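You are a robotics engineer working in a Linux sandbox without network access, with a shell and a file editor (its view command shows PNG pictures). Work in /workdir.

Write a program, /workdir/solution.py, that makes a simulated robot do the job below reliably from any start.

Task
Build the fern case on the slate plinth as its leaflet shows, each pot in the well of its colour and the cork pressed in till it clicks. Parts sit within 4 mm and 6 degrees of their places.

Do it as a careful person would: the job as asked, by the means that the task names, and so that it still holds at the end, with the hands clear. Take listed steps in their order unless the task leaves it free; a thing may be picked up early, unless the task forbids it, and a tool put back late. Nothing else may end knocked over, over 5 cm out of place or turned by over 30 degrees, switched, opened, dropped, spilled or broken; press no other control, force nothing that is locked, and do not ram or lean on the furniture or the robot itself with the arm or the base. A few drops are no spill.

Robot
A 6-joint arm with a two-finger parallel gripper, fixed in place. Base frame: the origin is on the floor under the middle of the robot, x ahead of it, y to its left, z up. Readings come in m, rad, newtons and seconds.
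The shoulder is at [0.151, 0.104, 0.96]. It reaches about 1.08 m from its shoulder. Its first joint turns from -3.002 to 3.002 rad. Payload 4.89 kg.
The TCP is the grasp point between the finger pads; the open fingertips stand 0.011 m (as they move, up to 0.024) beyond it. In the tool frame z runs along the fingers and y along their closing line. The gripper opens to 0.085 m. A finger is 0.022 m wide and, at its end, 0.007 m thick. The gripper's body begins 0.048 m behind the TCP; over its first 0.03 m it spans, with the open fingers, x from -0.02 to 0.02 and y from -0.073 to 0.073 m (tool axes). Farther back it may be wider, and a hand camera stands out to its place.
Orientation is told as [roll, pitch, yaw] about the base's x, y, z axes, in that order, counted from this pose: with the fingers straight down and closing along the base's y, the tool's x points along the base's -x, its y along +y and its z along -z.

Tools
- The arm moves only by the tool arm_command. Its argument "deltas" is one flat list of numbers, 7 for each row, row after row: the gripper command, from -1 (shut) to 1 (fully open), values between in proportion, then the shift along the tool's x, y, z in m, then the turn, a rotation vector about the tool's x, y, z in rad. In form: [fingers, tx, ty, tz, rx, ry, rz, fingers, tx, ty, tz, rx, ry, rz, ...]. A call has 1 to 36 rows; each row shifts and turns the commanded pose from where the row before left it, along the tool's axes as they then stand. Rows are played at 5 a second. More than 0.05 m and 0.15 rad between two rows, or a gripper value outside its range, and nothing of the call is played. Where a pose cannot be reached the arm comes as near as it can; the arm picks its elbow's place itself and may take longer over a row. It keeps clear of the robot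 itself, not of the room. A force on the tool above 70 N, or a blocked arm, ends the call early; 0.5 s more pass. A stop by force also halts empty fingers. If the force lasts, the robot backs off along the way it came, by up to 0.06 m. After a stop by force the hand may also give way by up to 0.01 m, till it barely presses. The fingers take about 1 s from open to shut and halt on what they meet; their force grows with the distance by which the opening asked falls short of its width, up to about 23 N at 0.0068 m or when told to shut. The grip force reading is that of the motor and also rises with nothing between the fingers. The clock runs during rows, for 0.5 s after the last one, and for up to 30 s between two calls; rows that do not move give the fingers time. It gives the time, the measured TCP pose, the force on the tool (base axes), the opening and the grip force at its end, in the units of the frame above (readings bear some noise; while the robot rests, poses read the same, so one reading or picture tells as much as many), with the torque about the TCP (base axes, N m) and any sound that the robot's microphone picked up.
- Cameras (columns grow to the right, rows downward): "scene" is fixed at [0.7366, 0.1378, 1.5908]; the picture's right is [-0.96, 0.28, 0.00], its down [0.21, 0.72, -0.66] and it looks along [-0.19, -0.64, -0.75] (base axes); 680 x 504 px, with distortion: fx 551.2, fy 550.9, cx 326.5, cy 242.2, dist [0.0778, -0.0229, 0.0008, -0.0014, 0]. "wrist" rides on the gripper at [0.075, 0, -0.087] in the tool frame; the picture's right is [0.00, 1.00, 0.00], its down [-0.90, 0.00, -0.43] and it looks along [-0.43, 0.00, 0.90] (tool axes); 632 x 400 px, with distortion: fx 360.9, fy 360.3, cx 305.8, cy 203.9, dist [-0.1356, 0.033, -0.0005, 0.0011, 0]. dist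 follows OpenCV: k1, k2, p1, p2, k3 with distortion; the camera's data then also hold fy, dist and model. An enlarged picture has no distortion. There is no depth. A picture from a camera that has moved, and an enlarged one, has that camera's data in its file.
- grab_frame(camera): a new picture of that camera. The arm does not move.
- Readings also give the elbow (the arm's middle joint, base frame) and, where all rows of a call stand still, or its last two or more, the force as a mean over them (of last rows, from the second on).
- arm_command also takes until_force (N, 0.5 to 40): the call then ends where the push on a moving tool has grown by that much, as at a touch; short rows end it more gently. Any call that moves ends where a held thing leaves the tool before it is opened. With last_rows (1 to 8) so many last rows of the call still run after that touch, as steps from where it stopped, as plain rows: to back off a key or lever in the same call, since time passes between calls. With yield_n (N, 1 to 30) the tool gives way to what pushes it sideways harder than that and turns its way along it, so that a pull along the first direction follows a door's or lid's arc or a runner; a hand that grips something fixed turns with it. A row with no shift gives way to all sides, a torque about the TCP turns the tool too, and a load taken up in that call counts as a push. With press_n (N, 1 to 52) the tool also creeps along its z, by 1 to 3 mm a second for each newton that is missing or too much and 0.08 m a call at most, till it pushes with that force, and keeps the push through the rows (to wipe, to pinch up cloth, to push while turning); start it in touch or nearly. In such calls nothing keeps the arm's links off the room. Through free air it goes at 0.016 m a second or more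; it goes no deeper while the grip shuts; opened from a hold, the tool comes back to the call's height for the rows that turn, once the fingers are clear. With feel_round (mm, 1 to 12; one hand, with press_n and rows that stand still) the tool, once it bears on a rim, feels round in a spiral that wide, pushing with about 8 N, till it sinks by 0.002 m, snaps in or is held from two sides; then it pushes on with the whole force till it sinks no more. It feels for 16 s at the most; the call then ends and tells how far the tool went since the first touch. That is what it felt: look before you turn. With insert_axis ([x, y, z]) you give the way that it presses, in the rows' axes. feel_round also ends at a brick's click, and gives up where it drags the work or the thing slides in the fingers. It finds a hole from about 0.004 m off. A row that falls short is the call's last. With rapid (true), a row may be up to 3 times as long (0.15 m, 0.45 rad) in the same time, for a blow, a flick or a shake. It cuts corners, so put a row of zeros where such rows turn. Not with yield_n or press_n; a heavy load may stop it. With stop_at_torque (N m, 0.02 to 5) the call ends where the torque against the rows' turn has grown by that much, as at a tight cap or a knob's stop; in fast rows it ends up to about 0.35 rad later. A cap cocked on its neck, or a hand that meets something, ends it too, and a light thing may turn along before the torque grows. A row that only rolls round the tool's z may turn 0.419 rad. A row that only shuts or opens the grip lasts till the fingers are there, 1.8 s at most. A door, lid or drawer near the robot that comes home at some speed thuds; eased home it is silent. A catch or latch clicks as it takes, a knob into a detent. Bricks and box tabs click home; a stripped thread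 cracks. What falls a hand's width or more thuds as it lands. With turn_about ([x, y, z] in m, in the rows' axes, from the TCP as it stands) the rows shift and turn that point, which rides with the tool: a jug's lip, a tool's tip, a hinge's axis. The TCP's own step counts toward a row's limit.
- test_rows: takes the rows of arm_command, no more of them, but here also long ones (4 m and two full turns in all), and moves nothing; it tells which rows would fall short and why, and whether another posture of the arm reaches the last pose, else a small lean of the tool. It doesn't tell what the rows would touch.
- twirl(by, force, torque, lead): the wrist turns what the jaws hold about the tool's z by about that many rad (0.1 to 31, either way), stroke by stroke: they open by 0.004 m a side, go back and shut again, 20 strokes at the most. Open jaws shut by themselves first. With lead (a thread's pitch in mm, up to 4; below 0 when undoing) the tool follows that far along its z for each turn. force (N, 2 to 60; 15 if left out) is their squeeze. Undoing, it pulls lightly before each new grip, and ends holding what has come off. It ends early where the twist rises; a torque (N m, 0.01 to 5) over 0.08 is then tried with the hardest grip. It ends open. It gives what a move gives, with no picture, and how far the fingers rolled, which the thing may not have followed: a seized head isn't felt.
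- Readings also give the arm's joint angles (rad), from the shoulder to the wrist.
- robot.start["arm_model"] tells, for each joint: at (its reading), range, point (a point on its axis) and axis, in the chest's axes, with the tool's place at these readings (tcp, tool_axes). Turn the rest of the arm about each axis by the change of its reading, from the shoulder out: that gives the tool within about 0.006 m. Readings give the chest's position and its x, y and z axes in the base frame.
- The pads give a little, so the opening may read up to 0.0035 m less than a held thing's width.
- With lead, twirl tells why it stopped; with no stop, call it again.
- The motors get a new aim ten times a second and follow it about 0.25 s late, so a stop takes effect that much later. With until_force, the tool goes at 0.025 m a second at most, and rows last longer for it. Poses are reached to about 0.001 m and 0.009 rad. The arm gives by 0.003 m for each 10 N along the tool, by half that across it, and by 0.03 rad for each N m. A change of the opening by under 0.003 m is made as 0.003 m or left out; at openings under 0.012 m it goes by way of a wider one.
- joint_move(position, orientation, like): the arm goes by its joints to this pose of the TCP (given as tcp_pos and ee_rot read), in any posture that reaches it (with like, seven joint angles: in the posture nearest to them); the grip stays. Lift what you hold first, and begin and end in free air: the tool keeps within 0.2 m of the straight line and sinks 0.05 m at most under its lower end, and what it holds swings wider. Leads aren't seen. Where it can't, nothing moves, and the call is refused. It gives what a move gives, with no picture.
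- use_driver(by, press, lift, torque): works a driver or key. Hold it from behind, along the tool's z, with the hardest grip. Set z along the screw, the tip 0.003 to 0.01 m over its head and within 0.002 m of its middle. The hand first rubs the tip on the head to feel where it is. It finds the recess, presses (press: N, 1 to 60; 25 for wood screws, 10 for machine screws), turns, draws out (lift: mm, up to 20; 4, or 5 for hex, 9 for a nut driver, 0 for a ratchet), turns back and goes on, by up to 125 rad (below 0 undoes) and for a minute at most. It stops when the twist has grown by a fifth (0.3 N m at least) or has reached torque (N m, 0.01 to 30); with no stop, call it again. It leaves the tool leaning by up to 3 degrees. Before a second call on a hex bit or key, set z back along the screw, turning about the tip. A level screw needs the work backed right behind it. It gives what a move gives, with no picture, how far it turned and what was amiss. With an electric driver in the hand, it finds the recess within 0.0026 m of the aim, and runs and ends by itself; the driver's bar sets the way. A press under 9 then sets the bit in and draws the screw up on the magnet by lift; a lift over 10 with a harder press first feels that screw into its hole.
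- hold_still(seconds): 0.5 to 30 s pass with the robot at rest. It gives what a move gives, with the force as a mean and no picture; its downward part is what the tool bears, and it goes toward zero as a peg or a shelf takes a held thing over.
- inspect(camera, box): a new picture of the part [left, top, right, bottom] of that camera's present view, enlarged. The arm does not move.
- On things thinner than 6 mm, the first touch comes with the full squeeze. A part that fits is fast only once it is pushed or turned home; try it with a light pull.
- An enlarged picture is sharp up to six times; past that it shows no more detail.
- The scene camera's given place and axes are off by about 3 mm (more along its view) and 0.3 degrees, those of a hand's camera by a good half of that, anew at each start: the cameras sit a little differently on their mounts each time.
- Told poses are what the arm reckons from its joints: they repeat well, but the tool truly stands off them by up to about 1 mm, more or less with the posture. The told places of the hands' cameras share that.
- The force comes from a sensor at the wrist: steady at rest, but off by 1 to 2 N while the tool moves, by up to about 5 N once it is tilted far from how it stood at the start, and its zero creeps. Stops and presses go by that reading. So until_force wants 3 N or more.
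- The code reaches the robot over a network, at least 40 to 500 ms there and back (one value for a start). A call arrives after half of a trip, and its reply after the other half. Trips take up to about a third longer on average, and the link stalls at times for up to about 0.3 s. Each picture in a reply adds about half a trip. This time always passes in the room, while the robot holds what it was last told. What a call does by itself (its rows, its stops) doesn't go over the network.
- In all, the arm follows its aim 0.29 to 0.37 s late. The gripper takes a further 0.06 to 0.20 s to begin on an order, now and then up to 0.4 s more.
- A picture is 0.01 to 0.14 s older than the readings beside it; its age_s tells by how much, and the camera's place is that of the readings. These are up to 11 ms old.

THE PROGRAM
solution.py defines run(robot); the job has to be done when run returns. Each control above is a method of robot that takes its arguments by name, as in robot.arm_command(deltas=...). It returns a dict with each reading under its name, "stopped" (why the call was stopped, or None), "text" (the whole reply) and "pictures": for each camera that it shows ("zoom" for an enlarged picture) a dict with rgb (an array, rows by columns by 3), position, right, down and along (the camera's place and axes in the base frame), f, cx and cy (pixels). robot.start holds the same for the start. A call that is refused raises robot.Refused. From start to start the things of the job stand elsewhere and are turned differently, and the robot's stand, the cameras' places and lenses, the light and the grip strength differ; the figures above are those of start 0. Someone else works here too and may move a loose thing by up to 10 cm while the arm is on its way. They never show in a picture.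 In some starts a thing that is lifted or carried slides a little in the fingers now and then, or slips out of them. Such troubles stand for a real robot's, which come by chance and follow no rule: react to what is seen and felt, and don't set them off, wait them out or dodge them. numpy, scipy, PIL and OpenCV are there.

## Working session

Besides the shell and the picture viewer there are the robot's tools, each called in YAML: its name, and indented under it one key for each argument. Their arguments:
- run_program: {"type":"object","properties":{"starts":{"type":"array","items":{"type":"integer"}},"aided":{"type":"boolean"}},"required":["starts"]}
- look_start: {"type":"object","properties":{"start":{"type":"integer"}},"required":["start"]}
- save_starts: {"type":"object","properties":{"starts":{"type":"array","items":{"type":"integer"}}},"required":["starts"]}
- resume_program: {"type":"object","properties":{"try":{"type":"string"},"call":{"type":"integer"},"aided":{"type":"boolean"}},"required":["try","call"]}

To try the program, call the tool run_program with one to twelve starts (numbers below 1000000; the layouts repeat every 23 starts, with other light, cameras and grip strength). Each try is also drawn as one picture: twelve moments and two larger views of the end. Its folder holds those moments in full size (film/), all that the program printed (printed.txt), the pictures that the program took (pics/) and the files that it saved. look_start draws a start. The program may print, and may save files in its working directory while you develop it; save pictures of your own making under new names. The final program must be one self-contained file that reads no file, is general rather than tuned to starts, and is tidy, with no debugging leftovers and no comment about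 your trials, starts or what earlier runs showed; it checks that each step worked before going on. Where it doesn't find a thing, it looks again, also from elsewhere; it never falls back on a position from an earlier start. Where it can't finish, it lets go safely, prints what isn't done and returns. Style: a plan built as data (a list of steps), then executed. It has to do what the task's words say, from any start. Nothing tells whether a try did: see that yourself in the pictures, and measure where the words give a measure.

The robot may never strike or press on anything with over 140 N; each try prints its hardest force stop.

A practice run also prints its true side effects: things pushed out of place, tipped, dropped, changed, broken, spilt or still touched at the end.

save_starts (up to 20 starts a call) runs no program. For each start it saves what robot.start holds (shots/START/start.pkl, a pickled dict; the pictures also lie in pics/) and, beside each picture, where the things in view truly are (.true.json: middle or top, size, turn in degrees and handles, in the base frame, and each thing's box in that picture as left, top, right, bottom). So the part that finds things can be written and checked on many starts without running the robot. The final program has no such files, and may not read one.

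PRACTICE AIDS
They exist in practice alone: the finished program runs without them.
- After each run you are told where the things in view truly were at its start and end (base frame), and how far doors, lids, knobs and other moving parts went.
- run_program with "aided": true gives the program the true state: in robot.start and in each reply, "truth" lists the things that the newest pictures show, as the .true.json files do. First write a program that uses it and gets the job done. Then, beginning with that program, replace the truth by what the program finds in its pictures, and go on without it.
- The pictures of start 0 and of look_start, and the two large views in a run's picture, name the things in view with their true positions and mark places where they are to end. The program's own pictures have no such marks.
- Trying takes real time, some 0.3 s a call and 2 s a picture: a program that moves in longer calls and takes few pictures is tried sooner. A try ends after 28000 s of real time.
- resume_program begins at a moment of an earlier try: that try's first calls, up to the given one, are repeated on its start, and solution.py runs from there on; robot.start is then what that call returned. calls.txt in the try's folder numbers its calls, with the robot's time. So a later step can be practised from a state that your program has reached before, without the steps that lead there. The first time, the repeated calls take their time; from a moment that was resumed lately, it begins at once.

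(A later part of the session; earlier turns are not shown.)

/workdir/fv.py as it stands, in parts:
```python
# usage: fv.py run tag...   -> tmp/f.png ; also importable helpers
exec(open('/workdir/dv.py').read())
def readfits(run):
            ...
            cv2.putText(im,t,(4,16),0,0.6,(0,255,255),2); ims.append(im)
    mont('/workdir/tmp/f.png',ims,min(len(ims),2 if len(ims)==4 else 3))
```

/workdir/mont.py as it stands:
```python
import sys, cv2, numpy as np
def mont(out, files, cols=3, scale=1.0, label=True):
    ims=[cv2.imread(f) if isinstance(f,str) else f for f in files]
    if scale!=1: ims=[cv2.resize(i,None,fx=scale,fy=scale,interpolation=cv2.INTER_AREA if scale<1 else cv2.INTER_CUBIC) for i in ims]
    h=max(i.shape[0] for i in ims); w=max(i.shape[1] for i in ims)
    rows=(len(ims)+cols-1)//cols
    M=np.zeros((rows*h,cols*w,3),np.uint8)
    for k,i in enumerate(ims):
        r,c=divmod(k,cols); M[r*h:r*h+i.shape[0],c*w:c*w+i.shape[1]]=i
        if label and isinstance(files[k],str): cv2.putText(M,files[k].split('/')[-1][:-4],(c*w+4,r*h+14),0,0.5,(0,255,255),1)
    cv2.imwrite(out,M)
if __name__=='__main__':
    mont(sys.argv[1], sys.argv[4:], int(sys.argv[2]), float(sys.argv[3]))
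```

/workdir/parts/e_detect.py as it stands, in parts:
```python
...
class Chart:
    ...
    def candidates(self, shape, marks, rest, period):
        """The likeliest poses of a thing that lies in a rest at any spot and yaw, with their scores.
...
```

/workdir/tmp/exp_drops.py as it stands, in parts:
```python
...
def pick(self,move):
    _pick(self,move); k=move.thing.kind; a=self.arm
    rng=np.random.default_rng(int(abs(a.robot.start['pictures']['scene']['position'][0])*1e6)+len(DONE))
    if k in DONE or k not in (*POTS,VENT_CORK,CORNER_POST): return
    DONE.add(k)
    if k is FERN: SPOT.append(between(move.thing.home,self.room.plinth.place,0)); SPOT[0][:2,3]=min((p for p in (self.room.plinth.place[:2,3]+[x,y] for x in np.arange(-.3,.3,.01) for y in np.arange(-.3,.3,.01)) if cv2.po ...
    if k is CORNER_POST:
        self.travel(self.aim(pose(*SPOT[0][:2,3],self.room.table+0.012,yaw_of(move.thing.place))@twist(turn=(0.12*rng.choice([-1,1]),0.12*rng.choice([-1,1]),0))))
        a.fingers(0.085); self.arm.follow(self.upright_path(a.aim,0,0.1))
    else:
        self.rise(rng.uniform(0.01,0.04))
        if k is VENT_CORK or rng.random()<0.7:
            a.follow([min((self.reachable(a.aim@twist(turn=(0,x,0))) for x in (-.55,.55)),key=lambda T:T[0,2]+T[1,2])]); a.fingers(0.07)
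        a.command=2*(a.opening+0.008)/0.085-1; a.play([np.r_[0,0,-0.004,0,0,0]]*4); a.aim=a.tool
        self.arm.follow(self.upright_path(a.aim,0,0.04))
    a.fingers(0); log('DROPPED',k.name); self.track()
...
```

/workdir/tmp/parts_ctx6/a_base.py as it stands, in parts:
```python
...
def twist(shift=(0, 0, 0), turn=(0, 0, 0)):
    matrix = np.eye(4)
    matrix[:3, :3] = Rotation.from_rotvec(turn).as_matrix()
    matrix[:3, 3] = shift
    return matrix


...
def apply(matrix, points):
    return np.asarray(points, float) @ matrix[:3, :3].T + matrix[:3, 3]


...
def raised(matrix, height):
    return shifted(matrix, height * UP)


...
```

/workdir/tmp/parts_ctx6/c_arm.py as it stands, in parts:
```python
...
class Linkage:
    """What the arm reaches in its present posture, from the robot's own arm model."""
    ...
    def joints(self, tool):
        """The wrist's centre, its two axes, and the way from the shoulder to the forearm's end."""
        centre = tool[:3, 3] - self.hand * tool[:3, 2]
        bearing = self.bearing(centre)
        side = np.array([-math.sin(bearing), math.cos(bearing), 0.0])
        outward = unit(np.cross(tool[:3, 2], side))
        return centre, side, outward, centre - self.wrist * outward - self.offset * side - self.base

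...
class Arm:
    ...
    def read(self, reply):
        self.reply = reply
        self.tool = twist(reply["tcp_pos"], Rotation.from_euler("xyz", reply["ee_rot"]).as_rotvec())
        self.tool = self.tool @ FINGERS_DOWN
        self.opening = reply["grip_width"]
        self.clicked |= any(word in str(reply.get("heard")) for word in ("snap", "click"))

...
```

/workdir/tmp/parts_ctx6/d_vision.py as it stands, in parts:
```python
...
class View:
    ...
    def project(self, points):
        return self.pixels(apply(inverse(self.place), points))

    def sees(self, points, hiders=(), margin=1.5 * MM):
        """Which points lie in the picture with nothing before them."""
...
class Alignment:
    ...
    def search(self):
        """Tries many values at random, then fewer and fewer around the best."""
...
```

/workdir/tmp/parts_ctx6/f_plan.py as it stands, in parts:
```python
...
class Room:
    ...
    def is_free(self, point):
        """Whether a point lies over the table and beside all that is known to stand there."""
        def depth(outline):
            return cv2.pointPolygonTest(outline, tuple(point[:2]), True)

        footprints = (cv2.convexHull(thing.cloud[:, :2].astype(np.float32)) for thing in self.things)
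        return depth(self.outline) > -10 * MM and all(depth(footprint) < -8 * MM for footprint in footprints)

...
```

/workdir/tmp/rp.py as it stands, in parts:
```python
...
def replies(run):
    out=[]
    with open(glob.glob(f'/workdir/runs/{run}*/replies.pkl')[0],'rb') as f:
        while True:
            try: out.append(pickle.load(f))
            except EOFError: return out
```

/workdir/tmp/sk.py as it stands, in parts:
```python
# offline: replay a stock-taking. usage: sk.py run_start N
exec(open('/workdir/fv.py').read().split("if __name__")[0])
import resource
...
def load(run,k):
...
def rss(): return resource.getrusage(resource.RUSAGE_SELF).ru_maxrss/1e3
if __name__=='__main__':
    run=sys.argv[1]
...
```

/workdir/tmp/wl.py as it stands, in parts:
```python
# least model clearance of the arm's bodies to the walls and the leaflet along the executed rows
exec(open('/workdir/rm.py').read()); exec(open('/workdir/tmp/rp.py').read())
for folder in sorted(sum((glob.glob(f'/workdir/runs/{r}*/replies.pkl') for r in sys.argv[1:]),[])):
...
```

```bash
cd /workdir; for r in 020_start102 020_start119 020_start116 020_start115 020_start118; do echo == $r; cat runs/$r/printed.txt | cut -c1-90 | uniq -c; done; grep -h -B6 "SETBACK in pick the fingers met" runs/020*/log.txt | grep -v fit | cut -c1-240 | head -60
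```

```text
== 020_start102
      1 fern pot: it slipped out of the fingers
      1 fern pot: the fingers met something on their way down
      1 nerve plant pot: it slipped out of the fingers
      2 nerve plant pot: the fingers met something on their way down
      1 moss pot: it slipped out of the fingers
      1 front left post: it slipped out of the fingers
      1 back left post: it has to be set down and taken anew
      1 cork: it slipped out of the fingers
      5 cork: no grip is free and within reach
      1 Stopped, for no grip is free and within reach. Not done: cork.
== 020_start119
      1 fern pot: it slipped out of the fingers
      1 nerve plant pot: it slipped out of the fingers
      1 moss pot: it slipped out of the fingers
      1 front left post: it slipped out of the fingers
      4 back left post: it isn't where it was
      2 back left post: the arm was stopped in row 5: the force on the tool changed by as much as 
      1 Stopped, for the arm was stopped in row 5: the force on the tool changed by as much as was
== 020_start116
      1 fern pot: it slipped out of the fingers
      1 nerve plant pot: it slipped out of the fingers
      1 moss pot: it slipped out of the fingers
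      1 moss pot: it has to be set down and taken anew
      1 front left post: it slipped out of the fingers
      2 back left post: the fingers met something on their way down
      1 back left post: it has to be set down and taken anew
      1 cork: it slipped out of the fingers
      1 The fern case is built.
== 020_start115
      1 fern pot: it slipped out of the fingers
      1 fern pot: it has to be set down and taken anew
      1 nerve plant pot: it slipped out of the fingers
      1 moss pot: it slipped out of the fingers
      2 moss pot: it has to be set down and taken anew
      1 front left post: it slipped out of the fingers
      2 back left post: it has to be set down and taken anew
      1 cork: it slipped out of the fingers
      1 cork: it isn't where it was
      1 The fern case is built.
== 020_start118
      1 fern pot: it slipped out of the fingers
      1 nerve plant pot: it slipped out of the fingers
      1 moss pot: it slipped out of the fingers
      1 front left post: it slipped out of the fingers
      1 back left post: it has to be set down and taken anew
      1 cork: it slipped out of the fingers
      1 The fern case is built.
 c78 arm n1  t150 p[0.1992, -0.5018, 0.8386] r[0.003, -0.857, -1.597] F[-0.6, -1.9, -0.2] T[0.06, -0.11, 0.07] w0.0472  
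 c80 arm n4 {'until_force': 6.0} t153 p[0.2024, -0.5018, 0.808] r[-0.001, -0.864, -1.602] F[-1.0, -2.4, -0.5] T[0.08, -0.16, 0.11] w0.0472  
> pick 
 c82 arm n9 {'until_force': 6.0} t156 p[0.2029, -0.5014, 0.7726] r[-0.002, -0.866, -1.602] F[-1.1, -2.0, -0.3] T[0.07, -0.14, 0.11] w0.0472  
  SETBACK in pick the fingers met something on their way down
--
 c155 arm n1  t296 p[0.4231, -0.2975, 0.8384] r[-0.005, -0.838, -0.634] F[-0.7, -2.6, -1.7] T[0.06, -0.28, 0.28] w0.0468  
 c157 arm n4 {'until_force': 6.0} t299 p[0.4242, -0.297, 0.8075] r[0.0, -0.866, -0.646] F[-1.2, -2.5, -1.7] T[0.07, -0.34, 0.3] w0.0468  
> pick 
 c159 arm n9 {'until_force': 6.0} t301 p[0.4238, -0.297, 0.7843] r[0.0, -0.869, -0.642] F[-0.7, -3.0, -1.7] T[0.1, -0.28, 0.29] w0.0468  
  SETBACK in pick the fingers met something on their way down
--
 c179 arm n1  t343 p[0.4231, -0.2957, 0.8359] r[-0.003, 1.042, 2.494] F[-0.8, -3.2, -2.7] T[-0.07, -0.39, 0.36] w0.0468  
 c181 arm n4 {'until_force': 6.0} t345 p[0.4237, -0.2963, 0.8342] r[0.006, 1.058, 2.506] F[-0.5, -3.1, -3.5] T[-0.14, -0.47, 0.33] w0.0468  
> pick 
 c183 arm n11 {'until_force': 6.0} t346 p[0.4238, -0.2962, 0.8342] r[0.004, 1.058, 2.506] F[-0.6, -2.7, -3.2] T[-0.15, -0.44, 0.3] w0.0468  
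  SETBACK in pick the fingers met something on their way down
--
 c357 arm n1  t724 p[0.2709, -0.4965, 0.8378] r[0.004, 1.047, 2.234] F[-2.7, 0.5, 3.4] T[0.22, 0.14, 0.21] w0.0281  
 c359 arm n5 {'until_force': 6.0} t726 p[0.2687, -0.4959, 0.8163] r[0.004, 1.047, 2.234] F[-2.5, 0.2, 2.9] T[0.2, 0.12, 0.22] w0.0281  
> pick 
 c361 arm n10 {'until_force': 6.0} t728 p[0.2688, -0.4959, 0.8163] r[0.004, 1.047, 2.234] F[-2.5, -0.1, 2.9] T[0.23, 0.12, 0.24] w0.0281  
  SETBACK in pick the fingers met something on their way down
--
 c383 arm n1  t780 p[0.2718, -0.4954, 0.8366] r[0.004, 1.049, 2.241] F[-2.5, 0.4, 3.1] T[0.2, 0.14, 0.21] w0.0284  
 c385 arm n5 {'until_force': 6.0} t783 p[0.269, -0.4968, 0.8171] r[0.004, 1.049, 2.241] F[-2.1, 0.7, 3.2] T[0.19, 0.17, 0.15] w0.0284  
> pick 
 c387 arm n11 {'until_force': 6.0} t784 p[0.269, -0.4968, 0.8162] r[0.004, 1.049, 2.241] F[-2.2, 0.7, 3.4] T[0.21, 0.19, 0.17] w0.0284  
  SETBACK in pick the fingers met something on their way down
```

```bash
cd /workdir; cat tmp/rp.py; cat > tmp/q1.py <<'EOF'
exec(open('/workdir/tmp/rp.py').read())
import numpy as np
for run,cs in (('020_start116',(359,361)),('020_start102',(82,181,183))):
    R=replies(run)
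    for c in cs:
        n,k,r=R[c]; print(run,c,n,repr(r['stopped']),'\n',r['text'][:900]); print(np.reshape(k['deltas'],(-1,7))[:3].round(4))
EOF
python tmp/q1.py
```

```text
import pickle,glob
def replies(run):
    out=[]
    with open(glob.glob(f'/workdir/runs/{run}*/replies.pkl')[0],'rb') as f:
        while True:
            try: out.append(pickle.load(f))
            except EOFError: return out
020_start116 359 arm_command None 
 t: 726.1
tcp_pos: [0.2687, -0.4959, 0.8163]
ee_rot: [0.004, 1.047, 2.234]
force: [-2.5, 0.2, 2.9]
ft_torque: [0.2, 0.12, 0.22]
grip_width: 0.0281
grip_force: 0.0
joint angles: [-1.738, 0.829, 0.0, 2.482, 4.175, 0.88, 2.642]
elbow: [0.015, -0.31, 1.2469]
out of reach, approached as far as the arm can: row 3 (row 3: the arm would meet the robot's body; short by 0.014 m and 0.0 rad)
joints allow a turn about the tool's z of: [0.349, -5.585]
chest position: [-0.0001, 0.0, 0.9599]
chest axes: [[1.0, 0.0, 0.0], [0.0, 1.0, 0.0], [0.0, 0.0, 1.0]]
[[-0.3412 -0.0054  0.0017  0.0016  0.0042 -0.0007 -0.0011]
 [-0.3412 -0.0126 -0.      0.0073  0.     -0.      0.    ]
 [-0.3412 -0.0126  0.      0.0073  0.      0.      0.    ]]
020_start116 361 arm_command None 
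 t: 727.5
tcp_pos: [0.2688, -0.4959, 0.8163]
ee_rot: [0.004, 1.047, 2.234]
force: [-2.5, -0.1, 2.9]
ft_torque: [0.23, 0.12, 0.24]
grip_width: 0.0281
grip_force: 0.1
joint angles: [-1.738, 0.829, 0.0, 2.482, 4.175, 0.88, 2.642]
elbow: [0.015, -0.31, 1.2469]
out of reach, approached as far as the arm can: row 1 (row 1: the arm would meet the robot's body; short by 0.005 m and 0.0 rad)
joints allow a turn about the tool's z of: [0.349, -5.585]
chest position: [-0.0001, 0.0, 0.9599]
chest axes: [[1.0, 0.0, 0.0], [0.0, 1.0, 0.0], [0.0, 0.0, 1.0]]
[[-3.412e-01 -4.200e-03  2.000e-04  2.600e-03  3.900e-03 -4.000e-04
  -1.100e-03]
 [-3.412e-01 -4.200e-03  0.000e+00  2.400e-03 -0.000e+00  0.000e+00
   0.000e+00]
 [-3.412e-01 -4.200e-03  0.000e+00  2.400e-03  0.000e+00  0.000e+00
   0.000e+00]]
020_start102 82 arm_command None 
 t: 155.5
tcp_pos: [0.2029, -0.5014, 0.7726]
ee_rot: [-0.002, -0.866, -1.602]
force: [-1.1, -2.0, -0.3]
ft_torque: [0.07, -0.14, 0.11]
grip_width: 0.0472
grip_force: 0.0
joint angles: [-1.525, 0.85, 0.0, 2.447, 4.159, 1.63, 0.051]
elbow: [0.0821, -0.3181, 1.2407]
out of reach, approached as far as the arm can: row 9 (row 9: the arm would meet the robot's body; short by 0.005 m and 0.0 rad)
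joints allow a turn about the tool's z of: [2.967, -2.967]
chest position: [0.0, 0.0, 0.9599]
chest axes: [[1.0, 0.0, 0.0], [0.0, 1.0, 0.0], [0.0, 0.0, 1.0]]
[[ 0.1059  0.0039 -0.      0.0026 -0.0004 -0.0012  0.0006]
 [ 0.1059  0.0035 -0.      0.003  -0.     -0.      0.    ]
 [ 0.1059  0.0035 -0.      0.003  -0.     -0.      0.    ]]
020_start102 181 arm_command None 
 t: 344.6
tcp_pos: [0.4237, -0.2963, 0.8342]
ee_rot: [0.006, 1.058, 2.506]
force: [-0.5, -3.1, -3.5]
ft_torque: [-0.14, -0.47, 0.33]
grip_width: 0.0468
grip_force: 0.1
joint angles: [-1.264, 0.897, 0.0, 2.688, 4.55, 1.037, 2.8]
elbow: [0.1671, -0.3153, 1.2251]
out of reach, approached as far as the arm can: row 2 (row 2: the arm would meet the robot's body; short by 0.013 m and 0.0 rad)
joints allow a turn about the tool's z of: [0.175, -5.76]
chest position: [0.0, -0.0001, 0.9599]
chest axes: [[1.0, 0.0, 0.0], [0.0, 1.0, 0.0001], [0.0, -0.0001, 1.0]]
[[ 0.1059 -0.0013 -0.0004  0.0023  0.0035  0.0157 -0.003 ]
 [ 0.1059 -0.0113  0.      0.0063 -0.      0.      0.    ]
 [ 0.1059 -0.0113  0.      0.0063 -0.      0.     -0.    ]]
020_start102 183 arm_command None 
 t: 345.8
tcp_pos: [0.4238, -0.2962, 0.8342]
ee_rot: [0.004, 1.058, 2.506]
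force: [-0.6, -2.7, -3.2]
ft_torque: [-0.15, -0.44, 0.3]
grip_width: 0.0468
grip_force: 0.1
joint angles: [-1.262, 0.897, 0.0, 2.688, 4.548, 1.038, 2.8]
elbow: [0.1671, -0.3139, 1.2251]
out of reach, approached as far as the arm can: row 1 (row 1: the arm would meet the robot's body; short by 0.005 m and 0.0 rad)
joints allow a turn about the tool's z of: [0.175, -5.76]
chest position: [0.0, 0.0, 0.9599]
chest axes: [[1.0, 0.0, 0.0], [0.0, 1.0, 0.0], [0.0, 0.0, 1.0]]
[[ 0.1059 -0.0043 -0.0002  0.0025  0.001   0.0007  0.001 ]
 [ 0.1059 -0.0043  0.      0.0024 -0.      0.     -0.    ]
 [ 0.1059 -0.0043  0.      0.0024  0.      0.     -0.    ]]
```

```bash
cd /workdir; cat > tmp/q1.py <<'EOF'
exec(open('/workdir/tmp/rp.py').read())
import numpy as np,os
R=replies('020_start116'); print({k:(v if k not in('text','pictures') else '') for k,v in R[361][2].items()})
keys={}
for d in sorted(glob.glob('/workdir/runs/0[12]*')):
    if not os.path.exists(d+'/replies.pkl'): continue
    run=d.split('/')[-1]
    try: R=replies(run)
    except Exception as e: print(run,e); continue
    for c,(n,k,r) in enumerate(R):
        for kk in r: keys[kk]=keys.get(kk,0)+1
        for l in r.get('text','').split('\n'):
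            if 'out of reach' in l: print(run,c,r['tcp_pos'],r['ee_rot'],r['joint angles'],l[48:140])
print(keys)
EOF
python tmp/q1.py | cut -c1-1500
```

```text
{'stopped': None, 'text': '', 't': 727.5, 'tcp_pos': [0.2688, -0.4959, 0.8163], 'ee_rot': [0.004, 1.047, 2.234], 'force': [-2.5, -0.1, 2.9], 'ft_torque': [0.23, 0.12, 0.24], 'grip_width': 0.0281, 'grip_force': 0.1, 'joint angles': [-1.738, 0.829, 0.0, 2.482, 4.175, 0.88, 2.642], 'elbow': [0.015, -0.31, 1.2469], 'out of reach, approached as far as the arm can': "row 1 (row 1: the arm would meet the robot's body; short by 0.005 m and 0.0 rad)", "joints allow a turn about the tool's z of": [0.349, -5.585], 'chest position': [-0.0001, 0.0, 0.9599], 'chest axes': [[1.0, 0.0, 0.0], [0.0, 1.0, 0.0], [0.0, 0.0, 1.0]], 'pictures': ''}
020_start102 82 [0.2029, -0.5014, 0.7726] [-0.002, -0.866, -1.602] [-1.525, 0.85, 0.0, 2.447, 4.159, 1.63, 0.051] row 9 (row 9: the arm would meet the robot's body; short by 0.005 m and 0.0 rad)
020_start102 159 [0.4238, -0.297, 0.7843] [0.0, -0.869, -0.642] [-1.203, 0.869, 0.0, 2.648, 4.302, 1.152, -0.386] row 6 (row 6: the arm would meet the robot's body; short by 0.004 m and 0.0 rad)
020_start102 181 [0.4237, -0.2963, 0.8342] [0.006, 1.058, 2.506] [-1.264, 0.897, 0.0, 2.688, 4.55, 1.037, 2.8] row 2 (row 2: the arm would meet the robot's body; short by 0.013 m and 0.0 rad)
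020_start102 183 [0.4238, -0.2962, 0.8342] [0.004, 1.058, 2.506] [-1.262, 0.897, 0.0, 2.688, 4.548, 1.038, 2.8] row 1 (row 1: the arm would meet the robot's body; short by 0.005 m and 0.0 rad)
020_start116 359 [0.2687, -0.4959, 0.8163] [0.004, 1.047, 2.234] [-1.738, 0.829, 0.0, 2.482, 4.175, 0.88, 2.642] row 3 (row 3: the arm would meet the robot's body; short by 0.014 m and 0.0 rad)
020_start116 361 [0.2688, -0.4959, 0.8163] [0.004, 1.047, 2.234] [-1.738, 0.829, 0.0, 2.482, 4.175, 0.88, 2.642] row 1 (row 1: the arm would meet the robot's body; short by 0.005 m and 0.0 rad)
020_start116 385 [0.269, -0.4968, 0.8171] [0.004, 1.049, 2.241] [-1.74, 0.824, 0.0, 2.48, 4.166, 0.873, 2.635] row 3 (row 3: the arm would meet the robot's body; short by 0.014 m and 0.0 rad)
020_start116 387 [0.269, -0.4968, 0.8162] [0.004, 1.049, 2.241] [-1.74, 0.827, 0.0, 2.478, 4.168, 0.873, 2.635] row 1 (row 1: the arm would meet the robot's body; short by 0.004 m and 0.0 rad)
{'stopped': 15861, 'text': 15861, 't': 9471, 'tcp_pos': 9471, 'ee_rot': 9471, 'force': 9471, 'ft_torque': 9471, 'grip_width': 9471, 'grip_force': 9471, 'joint angles': 9471, 'elbow': 9471, 'chest position': 9471, 'chest axes': 9471, 'pictures': 15861, 'arm_model': 51, "joints allow a turn about the tool's z of": 9420, 'mean force': 1982, 'taken': 2282, '1.59 times; it has an f, cx and cy of its own': 18, '1.31 times; it has an f, cx and cy of its own': 21, '1.79 times; it has an f, cx and cy of its own': 24, '1.40 times; it has an f, cx and cy of its own': 19, '1.38 times; it has an f, cx and cy of its own': 20, '4.91 times; it has an f, cx and cy of its own': 3, '1.70 times; it has an f, cx and cy of its own': 17, '1.55 times; it has an f, cx and cy of its own': 19, '2.07 times; it has an f, cx and cy of its own': 6, '1.63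 times; it has an f, cx and cy of its own': 14, '1.41 times; it has an f, cx and cy of its own': 17, '4.45 times; it has an f, cx and cy of its own': 15, '1.85 times; it has an f, cx and cy of its own': 11, '1.46 times; it has an f, cx and cy of its own': 9, '1.97 times; it has an f, cx and cy of its own': 25, '1.39 times; it has an f, cx and cy of its own': 16, '4.33 times; it has an f, cx and cy of its own': 10, '1.51 times; it has an f, cx and cy of its own': 13, '2.02 times; it has an f, cx and cy of its own': 19, '1.58 times; it has an f, cx and cy of its own': 9, '3.91 times; it has an f, cx and cy of its own': 8, '1.54 times; it has an f, cx and cy o
```

View /workdir/runs/020_start116/film.png

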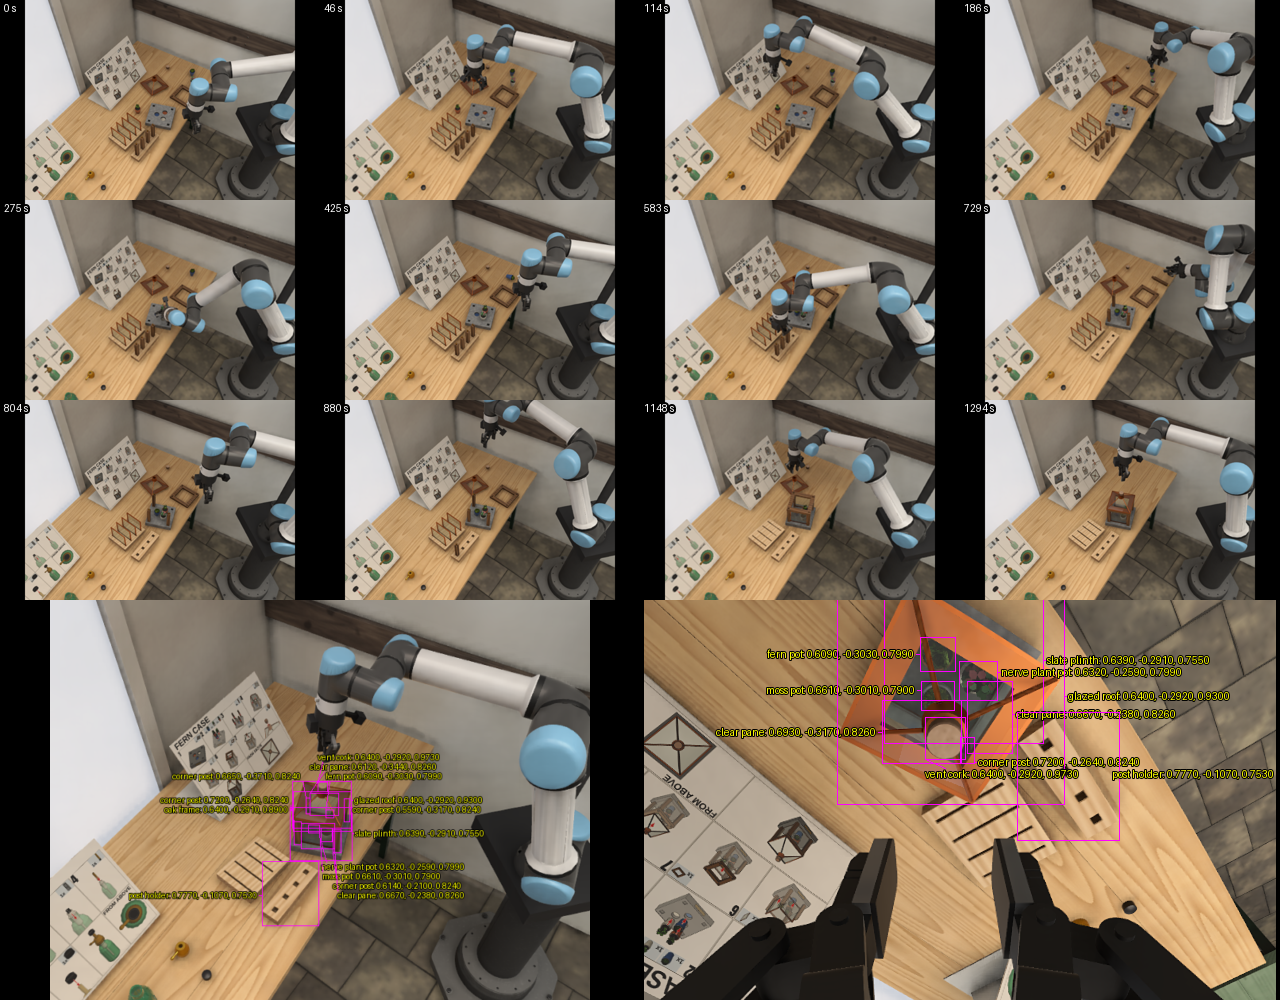

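```bash
cd /workdir; cat > tmp/q2.py <<'EOF'
exec(open('/workdir/dv.py').read()); exec(open('/workdir/tmp/rp.py').read())
np.set_printoptions(precision=3,suppress=True,linewidth=160)
import os
def toolof(r): return twist(r["tcp_pos"], Rotation.from_euler("xyz", r["ee_rot"]).as_rotvec())@FINGERS_DOWN
for run,cs in (('020_start116',(359,385)),('020_start102',(82,159,181))):
    R=replies(run); L=Linkage(R[0][2]); print(run,'base',L.base,L.offset,L.wrist,L.hand,L.upper_arm,L.forearm)
    for c in cs:
        T=toolof(R[c][2]); centre,side,out,st=L.joints(T)
        print(c,'centre-base',centre-L.base,'stretch',st,'len %.3f'%np.linalg.norm(st),'horiz %.3f'%np.linalg.norm(st[:2]),'wrist2',centre-L.wrist*out-L.base)
mins=[]
for d in sorted(glob.glob('/workdir/runs/0[12]*')):
    if not os.path.exists(d+'/replies.pkl'): continue
    run=d.split('/')[-1]; R=replies(run); L=Linkage(R[0][2])
    v=[(np.linalg.norm(L.joints(toolof(r))[3]),L.joints(toolof(r))[3][2],c) for c,(n,k,r) in enumerate(R) if 'tcp_pos' in r]
    print(run,L.base,np.array(min(v)))
EOF
python tmp/q2.py
```

```text
020_start116 base [0.06 0.   0.96] 0.13400548081941122 0.09997829006418964 0.24209318 0.4250015538907304 0.3919863633643012
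359 centre-base [ 0.081 -0.33  -0.023] stretch [-0.041 -0.244 -0.099] len 0.266 horiz 0.247 wrist2 [ 0.091 -0.266 -0.099]
385 centre-base [ 0.079 -0.332 -0.022] stretch [-0.042 -0.245 -0.098] len 0.267 horiz 0.249 wrist2 [ 0.09  -0.268 -0.098]
020_start102 base [0.06 0.   0.96] 0.13398974623187995 0.10001100360057587 0.24200888 0.42498470594401416 0.3918961850302027
82 centre-base [ 0.149 -0.317 -0.031] stretch [ 0.012 -0.259 -0.107] len 0.280 horiz 0.259 wrist2 [ 0.146 -0.252 -0.107]
159 centre-base [ 0.216 -0.186 -0.019] stretch [ 0.065 -0.169 -0.09 ] len 0.202 horiz 0.181 wrist2 [ 0.19 -0.12 -0.09]
181 centre-base [ 0.195 -0.17  -0.007] stretch [ 0.05  -0.156 -0.089] len 0.187 horiz 0.164 wrist2 [ 0.178 -0.116 -0.089]
014_start46 [ 0.06 -0.    0.96] [0.457 0.31  0.   ]
014_start47 [0.06 0.   0.96] [ 0.366  0.183 21.   ]
014_start49 [0.06 0.   0.96] [ 0.371  0.186 21.   ]
014_start50 [0.06 0.   0.96] [ 0.304  0.184 21.   ]
014_start51 [0.06 0.   0.96] [ 0.43   0.187 21.   ]
014_start52 [0.06 0.   0.96] [0.458 0.3   0.   ]
014_start53 [0.06 0.   0.96] [ 0.37   0.186 21.   ]
014_start54 [0.06 0.   0.96] [ 0.468  0.182 21.   ]
014_start55 [ 0.06 -0.    0.96] [ 0.414  0.186 21.   ]
014_start56 [0.06 0.   0.96] [ 0.425  0.183 21.   ]
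014_start57 [ 0.06 -0.    0.96] [ 0.495  0.192 21.   ]
014_start71 [ 0.06 -0.    0.96] [ 0.522  0.185 21.   ]
015_start69 [ 0.06 -0.    0.96] [ 0.469  0.182 21.   ]
015_start70 [0.06 0.   0.96] [ 0.361  0.181 21.   ]
015_start72 [0.06 0.   0.96] [  0.372   0.05  277.   ]
015_start73 [0.06 0.   0.96] [ 0.31   0.192 21.   ]
015_start74 [0.06 0.   0.96] [ 0.429  0.19  21.   ]
015_start75 [0.06 0.   0.96] [ 0.471  0.073 48.   ]
015_start76 [0.06 0.   0.96] [ 0.371  0.19  21.   ]
015_start94 [0.06 0.   0.96] [ 0.528  0.185 21.   ]
016_start1 [0.06 0.   0.96] [ 0.366  0.187 21.   ]
016_start4 [0.06 0.   0.96] [ 0.305  0.183 21.   ]
016_start69 [ 0.06 -0.    0.96] [ 0.469  0.183 21.   ]
016_start70 [0.06 0.   0.96] [ 0.362  0.184 21.   ]
016_start77 [0.06 0.   0.96] [ 0.408  0.073 71.   ]
016_start78 [0.06 0.   0.96] [ 0.418  0.187 21.   ]
016_start79 [0.06 0.   0.96] [ 0.403  0.074 72.   ]
016_start80 [ 0.06 -0.    0.96] [  0.427   0.049 309.   ]
017_start92 [0.06 0.   0.96] [ 0.47   0.181 21.   ]
017_start95 [0.06 0.   0.96] [ 0.372  0.188 21.   ]
017_start96 [0.06 0.   0.96] [ 0.307  0.184 21.   ]
017_start97 [0.06 0.   0.96] [ 0.427  0.192 21.   ]
017_start98 [0.06 0.   0.96] [ 0.473  0.072 65.   ]
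017_start99 [0.06 0.   0.96] [ 0.372  0.187 21.   ]
018_start100 [0.06 0.   0.96] [  0.405   0.06  101.   ]
018_start101 [ 0.06 -0.    0.96] [ 0.418  0.184 21.   ]
018_start102 [0.06 0.   0.96] [  0.399   0.062 131.   ]
018_start103 [ 0.06 -0.    0.96] [  0.488   0.06  132.   ]
018_start115 [0.06 0.   0.96] [0.435 0.318 0.   ]
018_start93 [0.06 0.   0.96] [ 0.364  0.188 21.   ]
019_start100 [0.06 0.   0.96] [  0.289   0.053 109.   ]
019_start101 [ 0.06 -0.    0.96] [  0.264  -0.031 650.   ]
019_start102 [0.06 0.   0.96] [  0.183  -0.024 130.   ]
019_start103 [ 0.06 -0.    0.96] [  0.294  -0.039 131.   ]
019_start115 [0.06 0.   0.96] [0.435 0.318 0.   ]
020_start102 [0.06 0.   0.96] [  0.165   0.013 177.   ]
020_start115 [0.06 0.   0.96] [0.435 0.318 0.   ]
020_start116 [0.06 0.   0.96] [  0.249  -0.028 362.   ]
020_start118 [0.06 0.   0.96] [  0.368   0.022 160.   ]
020_start119 [0.06 0.   0.96] [ 0.307  0.185 21.   ]
020_start121 [0.06 0.   0.96] [ 0.291 -0.021 77.   ]
```

```bash
cd /workdir; grep -n "CORK\|cork" runs/020_start102/log.txt | grep -v "^.*fit[0-9]" | tail -42 | cut -c1-150; ls runs/020_start102/stock*
```

```text
1632:   cand694 CORK col 0.23 sup 0.00 n 0 at 0.7596 -0.1643 0.7536 yaw 0.0
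1634:   cand695 CORK col 0.22 sup 0.62 n 58 at 0.6613 -0.2773 0.7536 yaw 0.0
1636:   cand696 CORK col 0.22 sup 0.14 n 445 at 0.4852 -1.0705 0.7536 yaw 0.0
1638:   cand697 CORK col 0.48 sup 0.41 n 164 at 0.6781 0.0037 0.7537 yaw 137.7
1640:   cand698 CORK col 0.48 sup 0.48 n 146 at 0.6607 0.0213 0.7537 yaw -42.7
1642:   cand699 CORK col 0.44 sup 0.00 n 0 at 0.6221 -0.2446 0.7537 yaw 146.7
1644:   cand700 CORK col 0.44 sup 0.00 n 0 at 0.6150 -0.2400 0.7537 yaw -33.3
1646:   cand701 CORK col 0.43 sup 0.22 n 318 at 0.0485 -0.6200 0.7537 yaw 145.9
1648:   cand702 CORK col 0.43 sup 0.26 n 348 at 0.0245 -0.6075 0.7537 yaw -41.6
1650:   cand703 CORK col 0.43 sup 0.39 n 119 at 0.7008 0.0259 0.7537 yaw 132.6
1652:   cand704 CORK col 0.43 sup 0.58 n 112 at 0.6832 0.0435 0.7537 yaw -45.5
1654:   cand705 CORK col 0.43 sup 0.47 n 157 at 0.5829 -0.2141 0.7537 yaw -42.5
1656:   cand706 CORK col 0.43 sup 0.35 n 39 at 0.5904 -0.2195 0.7537 yaw 144.4
1658:      stock cork 0.5829 -0.2141 0.7537 yaw -42.5 tilt 88
1659:> choose cork
1664:> carry_out cork
1678:   cand709 CORK col 0.37 sup 0.14 n 232 at 0.3658 -0.9625 0.7536 yaw 0.0
1680:   cand710 CORK col 0.34 sup 0.09 n 127 at 0.5548 -0.9740 0.7536 yaw 0.0
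1682:   cand711 CORK col 0.25 sup 0.00 n 0 at 0.7596 -0.1643 0.7536 yaw 0.0
1684:   cand712 CORK col 0.25 sup 0.67 n 110 at 0.6618 -0.2784 0.7536 yaw 0.0
1686:   cand713 CORK col 0.25 sup 0.00 n 0 at 0.6126 -0.2453 0.7536 yaw 0.0
1688:   cand714 CORK col 0.42 sup 0.03 n 149 at 0.5410 -0.9818 0.7537 yaw -0.5
1690:   cand715 CORK col 0.42 sup 0.04 n 144 at 0.5535 -0.9830 0.7537 yaw -179.6
1692:   cand716 CORK col 0.40 sup 0.43 n 197 at 0.5970 -0.2018 0.7537 yaw -46.4
1694:   cand717 CORK col 0.40 sup 0.49 n 79 at 0.6021 -0.2057 0.7537 yaw 142.7
1696:   cand718 CORK col 0.39 sup 0.00 n 0 at 0.6221 -0.2446 0.7537 yaw 146.7
1698:   cand719 CORK col 0.39 sup 0.00 n 0 at 0.6150 -0.2400 0.7537 yaw -33.3
1700:   cand720 CORK col 0.38 sup 0.23 n 737 at 0.4802 -0.4184 0.7537 yaw -36.0
1702:   cand721 CORK col 0.38 sup 0.32 n 720 at 0.4901 -0.4245 0.7537 yaw 134.4
1704:   cand722 CORK col 0.36 sup 0.42 n 187 at 0.7542 -0.1634 0.7537 yaw -48.0
1706:   cand723 CORK col 0.36 sup 0.49 n 222 at 0.7545 -0.1664 0.7537 yaw 146.9
1708:      stock cork 0.7545 -0.1664 0.7537 yaw 146.9 tilt 88
1709:> choose cork
1714:> carry_out cork
1728:      stock cork 0.7545 -0.1664 0.7537 yaw 146.9 tilt 88
1729:> choose cork
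1734:> carry_out cork
1748:      stock cork 0.7545 -0.1664 0.7537 yaw 146.9 tilt 88
1749:> choose cork
1754:> carry_out cork
1768:      stock cork 0.7545 -0.1664 0.7537 yaw 146.9 tilt 88
1769:> choose cork
runs/020_start102/stock1.pkl
runs/020_start102/stock10.pkl
runs/020_start102/stock11.pkl
runs/020_start102/stock12.pkl
runs/020_start102/stock13.pkl
runs/020_start102/stock14.pkl
runs/020_start102/stock2.pkl
runs/020_start102/stock3.pkl
runs/020_start102/stock4.pkl
runs/020_start102/stock5.pkl
runs/020_start102/stock6.pkl
runs/020_start102/stock7.pkl
runs/020_start102/stock8.pkl
runs/020_start102/stock9.pkl
```

```bash
cd /workdir; cat > tmp/q3.py <<'EOF'
exec(open('/workdir/tmp/sk.py').read().split("if __name__=='__main__'")[0].replace('.split("if __name__")[0])','.split("if __name__")[0])'))
ims=[]
for k in (10,11):
    room,chart,d=load('020_start102',k); P=np.array([0.265,-0.735,0.753]); print(room.is_free(P),room.outline.round(2).tolist())
    for rest in VENT_CORK.rests:
        c=[(i,round(float(s),2),apply(p,CORK.middle).round(3)) for i,(s,p) in enumerate(chart.candidates(CORK,VENT_CORK.marks,raised(rest.place,room.table),rest.period)) if np.linalg.norm(apply(p,CORK.middle)-P)<0.04]
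        print(c)
    for v in chart.views:
        x,y=v.project(P[None])[0].astype(int); im=cv2.copyMakeBorder(v.image[:,:,::-1].astype(np.uint8),500,500,500,500,0)
        im=im[np.clip(y+460,0,1200):,np.clip(x+460,0,1400):][:80,:80]
        ims.append(cv2.resize(im,(160,160)))
mont('/workdir/tmp/f.png',ims,8)
EOF
python tmp/q3.py
```

```text
True [[0.44999998807907104, -1.090000033378601], [0.49000000953674316, -1.1100000143051147], [1.1699999570846558, -0.4699999988079071], [1.1699999570846558, 0.1899999976158142], [0.8600000143051147, 0.20000000298023224], [0.019999999552965164, -0.6399999856948853], [0.029999999329447746, -0.6700000166893005]]
[(72, 0.12, array([ 0.262, -0.731,  0.754]))]
[(113, 0.15, array([ 0.272, -0.736,  0.754])), (127, 0.15, array([ 0.249, -0.745,  0.754]))]
True [[0.44999998807907104, -1.090000033378601], [0.49000000953674316, -1.1100000143051147], [1.1699999570846558, -0.4699999988079071], [1.1699999570846558, 0.1899999976158142], [0.8600000143051147, 0.20000000298023224], [0.019999999552965164, -0.6399999856948853], [0.029999999329447746, -0.6700000166893005]]
[(130, 0.09, array([ 0.262, -0.731,  0.754]))]
[(203, 0.1, array([ 0.248, -0.738,  0.754]))]
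```

View /workdir/tmp/f.png

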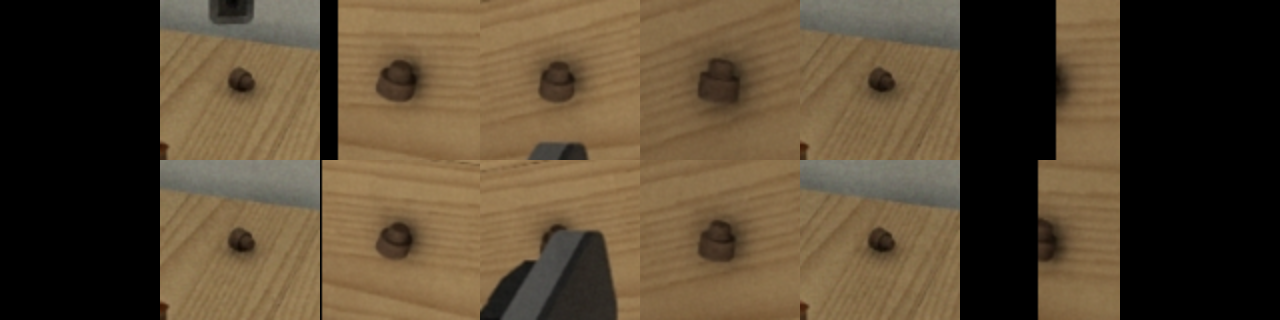

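```bash
cd /workdir; grep -H "stock cork.*tilt 8" runs/0[12]*/log.txt | awk '{print $1,$4,$5,$6,$8}' | uniq | head -20; cat > tmp/q3.py <<'EOF'
exec(open('/workdir/tmp/sk.py').read().split("if __name__=='__main__'")[0])
import re,os
np.set_printoptions(precision=2,suppress=True,linewidth=160)
def stats(chart,P):
    out=[]
    for v,t in zip(chart.views,chart.tints):
        if v.sees(P[None],(),15*MM)[0]:
            x,y=v.project(P[None])[0].round().astype(int); r=3 if v.size[0]>660 else 5
            out.append(t[y-r:y+r+1,x-r:x+r+1].reshape(-1,3))
    o=np.vstack(out); return o.mean(0),o.std(0)
room,chart,d=load('020_start102',10); print('102 lying',*stats(chart,np.array([0.265,-0.735,0.753])))
for dd in sorted(glob.glob('/workdir/runs/0[12]*')):
    if not os.path.exists(dd+'/stock1.pkl'): continue
    run=dd.split('/')[-1]; L=open(dd+'/log.txt').read().split('= take_stock')[1:]; seen=set()
    for k,s in enumerate(L):
        m=re.search(r'stock cork (\S+) (\S+) (\S+) yaw \S+ tilt (\d+)',s.split('\n>')[0])
        if m and m[4] not in seen:
            seen.add(m[4]); room,chart,d=load(run,k+1); P=np.array([float(x) for x in m.groups()[:3]])+[0,0,0.005]
            print(run,k+1,m[4],P,*stats(chart,P))
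EOF
python tmp/q3.py
```

```text
runs/019_start101/log.txt: 0.2059 -0.5438 0.7535 104.0
runs/019_start115/log.txt: 0.3493 -0.8803 0.7536 101.2
runs/020_start102/log.txt: 0.5829 -0.2141 0.7537 -42.5
runs/020_start102/log.txt: 0.7545 -0.1664 0.7537 146.9
runs/020_start115/log.txt: 0.3496 -0.8816 0.7539 92.3
runs/020_start115/log.txt: 0.3447 -0.8948 0.7539 60.7
102 lying [-1.01  0.09  0.03] [0.3  0.04 0.06]
019_start100 1 0 [ 0.59 -0.72  0.76] [-0.3   0.02  0.11] [0.34 0.04 0.05]
019_start101 1 0 [ 0.2  -0.59  0.76] [-0.28  0.    0.13] [0.27 0.02 0.02]
019_start101 10 88 [ 0.21 -0.54  0.76] [-0.73  0.06  0.07] [0.1  0.02 0.03]
019_start102 1 0 [ 0.26 -0.7   0.76] [-0.31  0.02  0.11] [0.35 0.05 0.05]
019_start103 1 0 [ 0.61 -0.35  0.76] [-0.03 -0.    0.14] [0.22 0.04 0.03]
019_start115 1 0 [ 0.35 -0.87  0.76] [-0.66 -0.05 -0.06] [0.34 0.09 0.26]
019_start115 2 88 [ 0.35 -0.88  0.76] [-0.54 -0.01  0.03] [0.3  0.05 0.14]
020_start102 1 0 [ 0.26 -0.7   0.76] [-0.3   0.02  0.11] [0.36 0.05 0.05]
020_start102 10 88 [ 0.58 -0.21  0.76] [ 0.01 -0.    0.05] [0.25 0.04 0.05]
020_start115 1 0 [ 0.35 -0.87  0.76] [-0.66 -0.04 -0.06] [0.34 0.08 0.26]
020_start115 2 88 [ 0.35 -0.88  0.76] [-0.54 -0.01  0.03] [0.3  0.04 0.14]
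020_start116 1 0 [ 0.48 -0.71  0.76] [-0.35  0.02  0.11] [0.32 0.04 0.05]
020_start118 1 0 [ 0.58 -0.7   0.76] [-0.3   0.02  0.11] [0.36 0.04 0.05]
020_start119 1 0 [ 0.52 -0.68  0.76] [-0.19  0.    0.12] [0.22 0.03 0.02]
020_start121 1 0 [ 0.39 -0.72  0.76] [-0.2   0.    0.12] [0.28 0.03 0.03]
```

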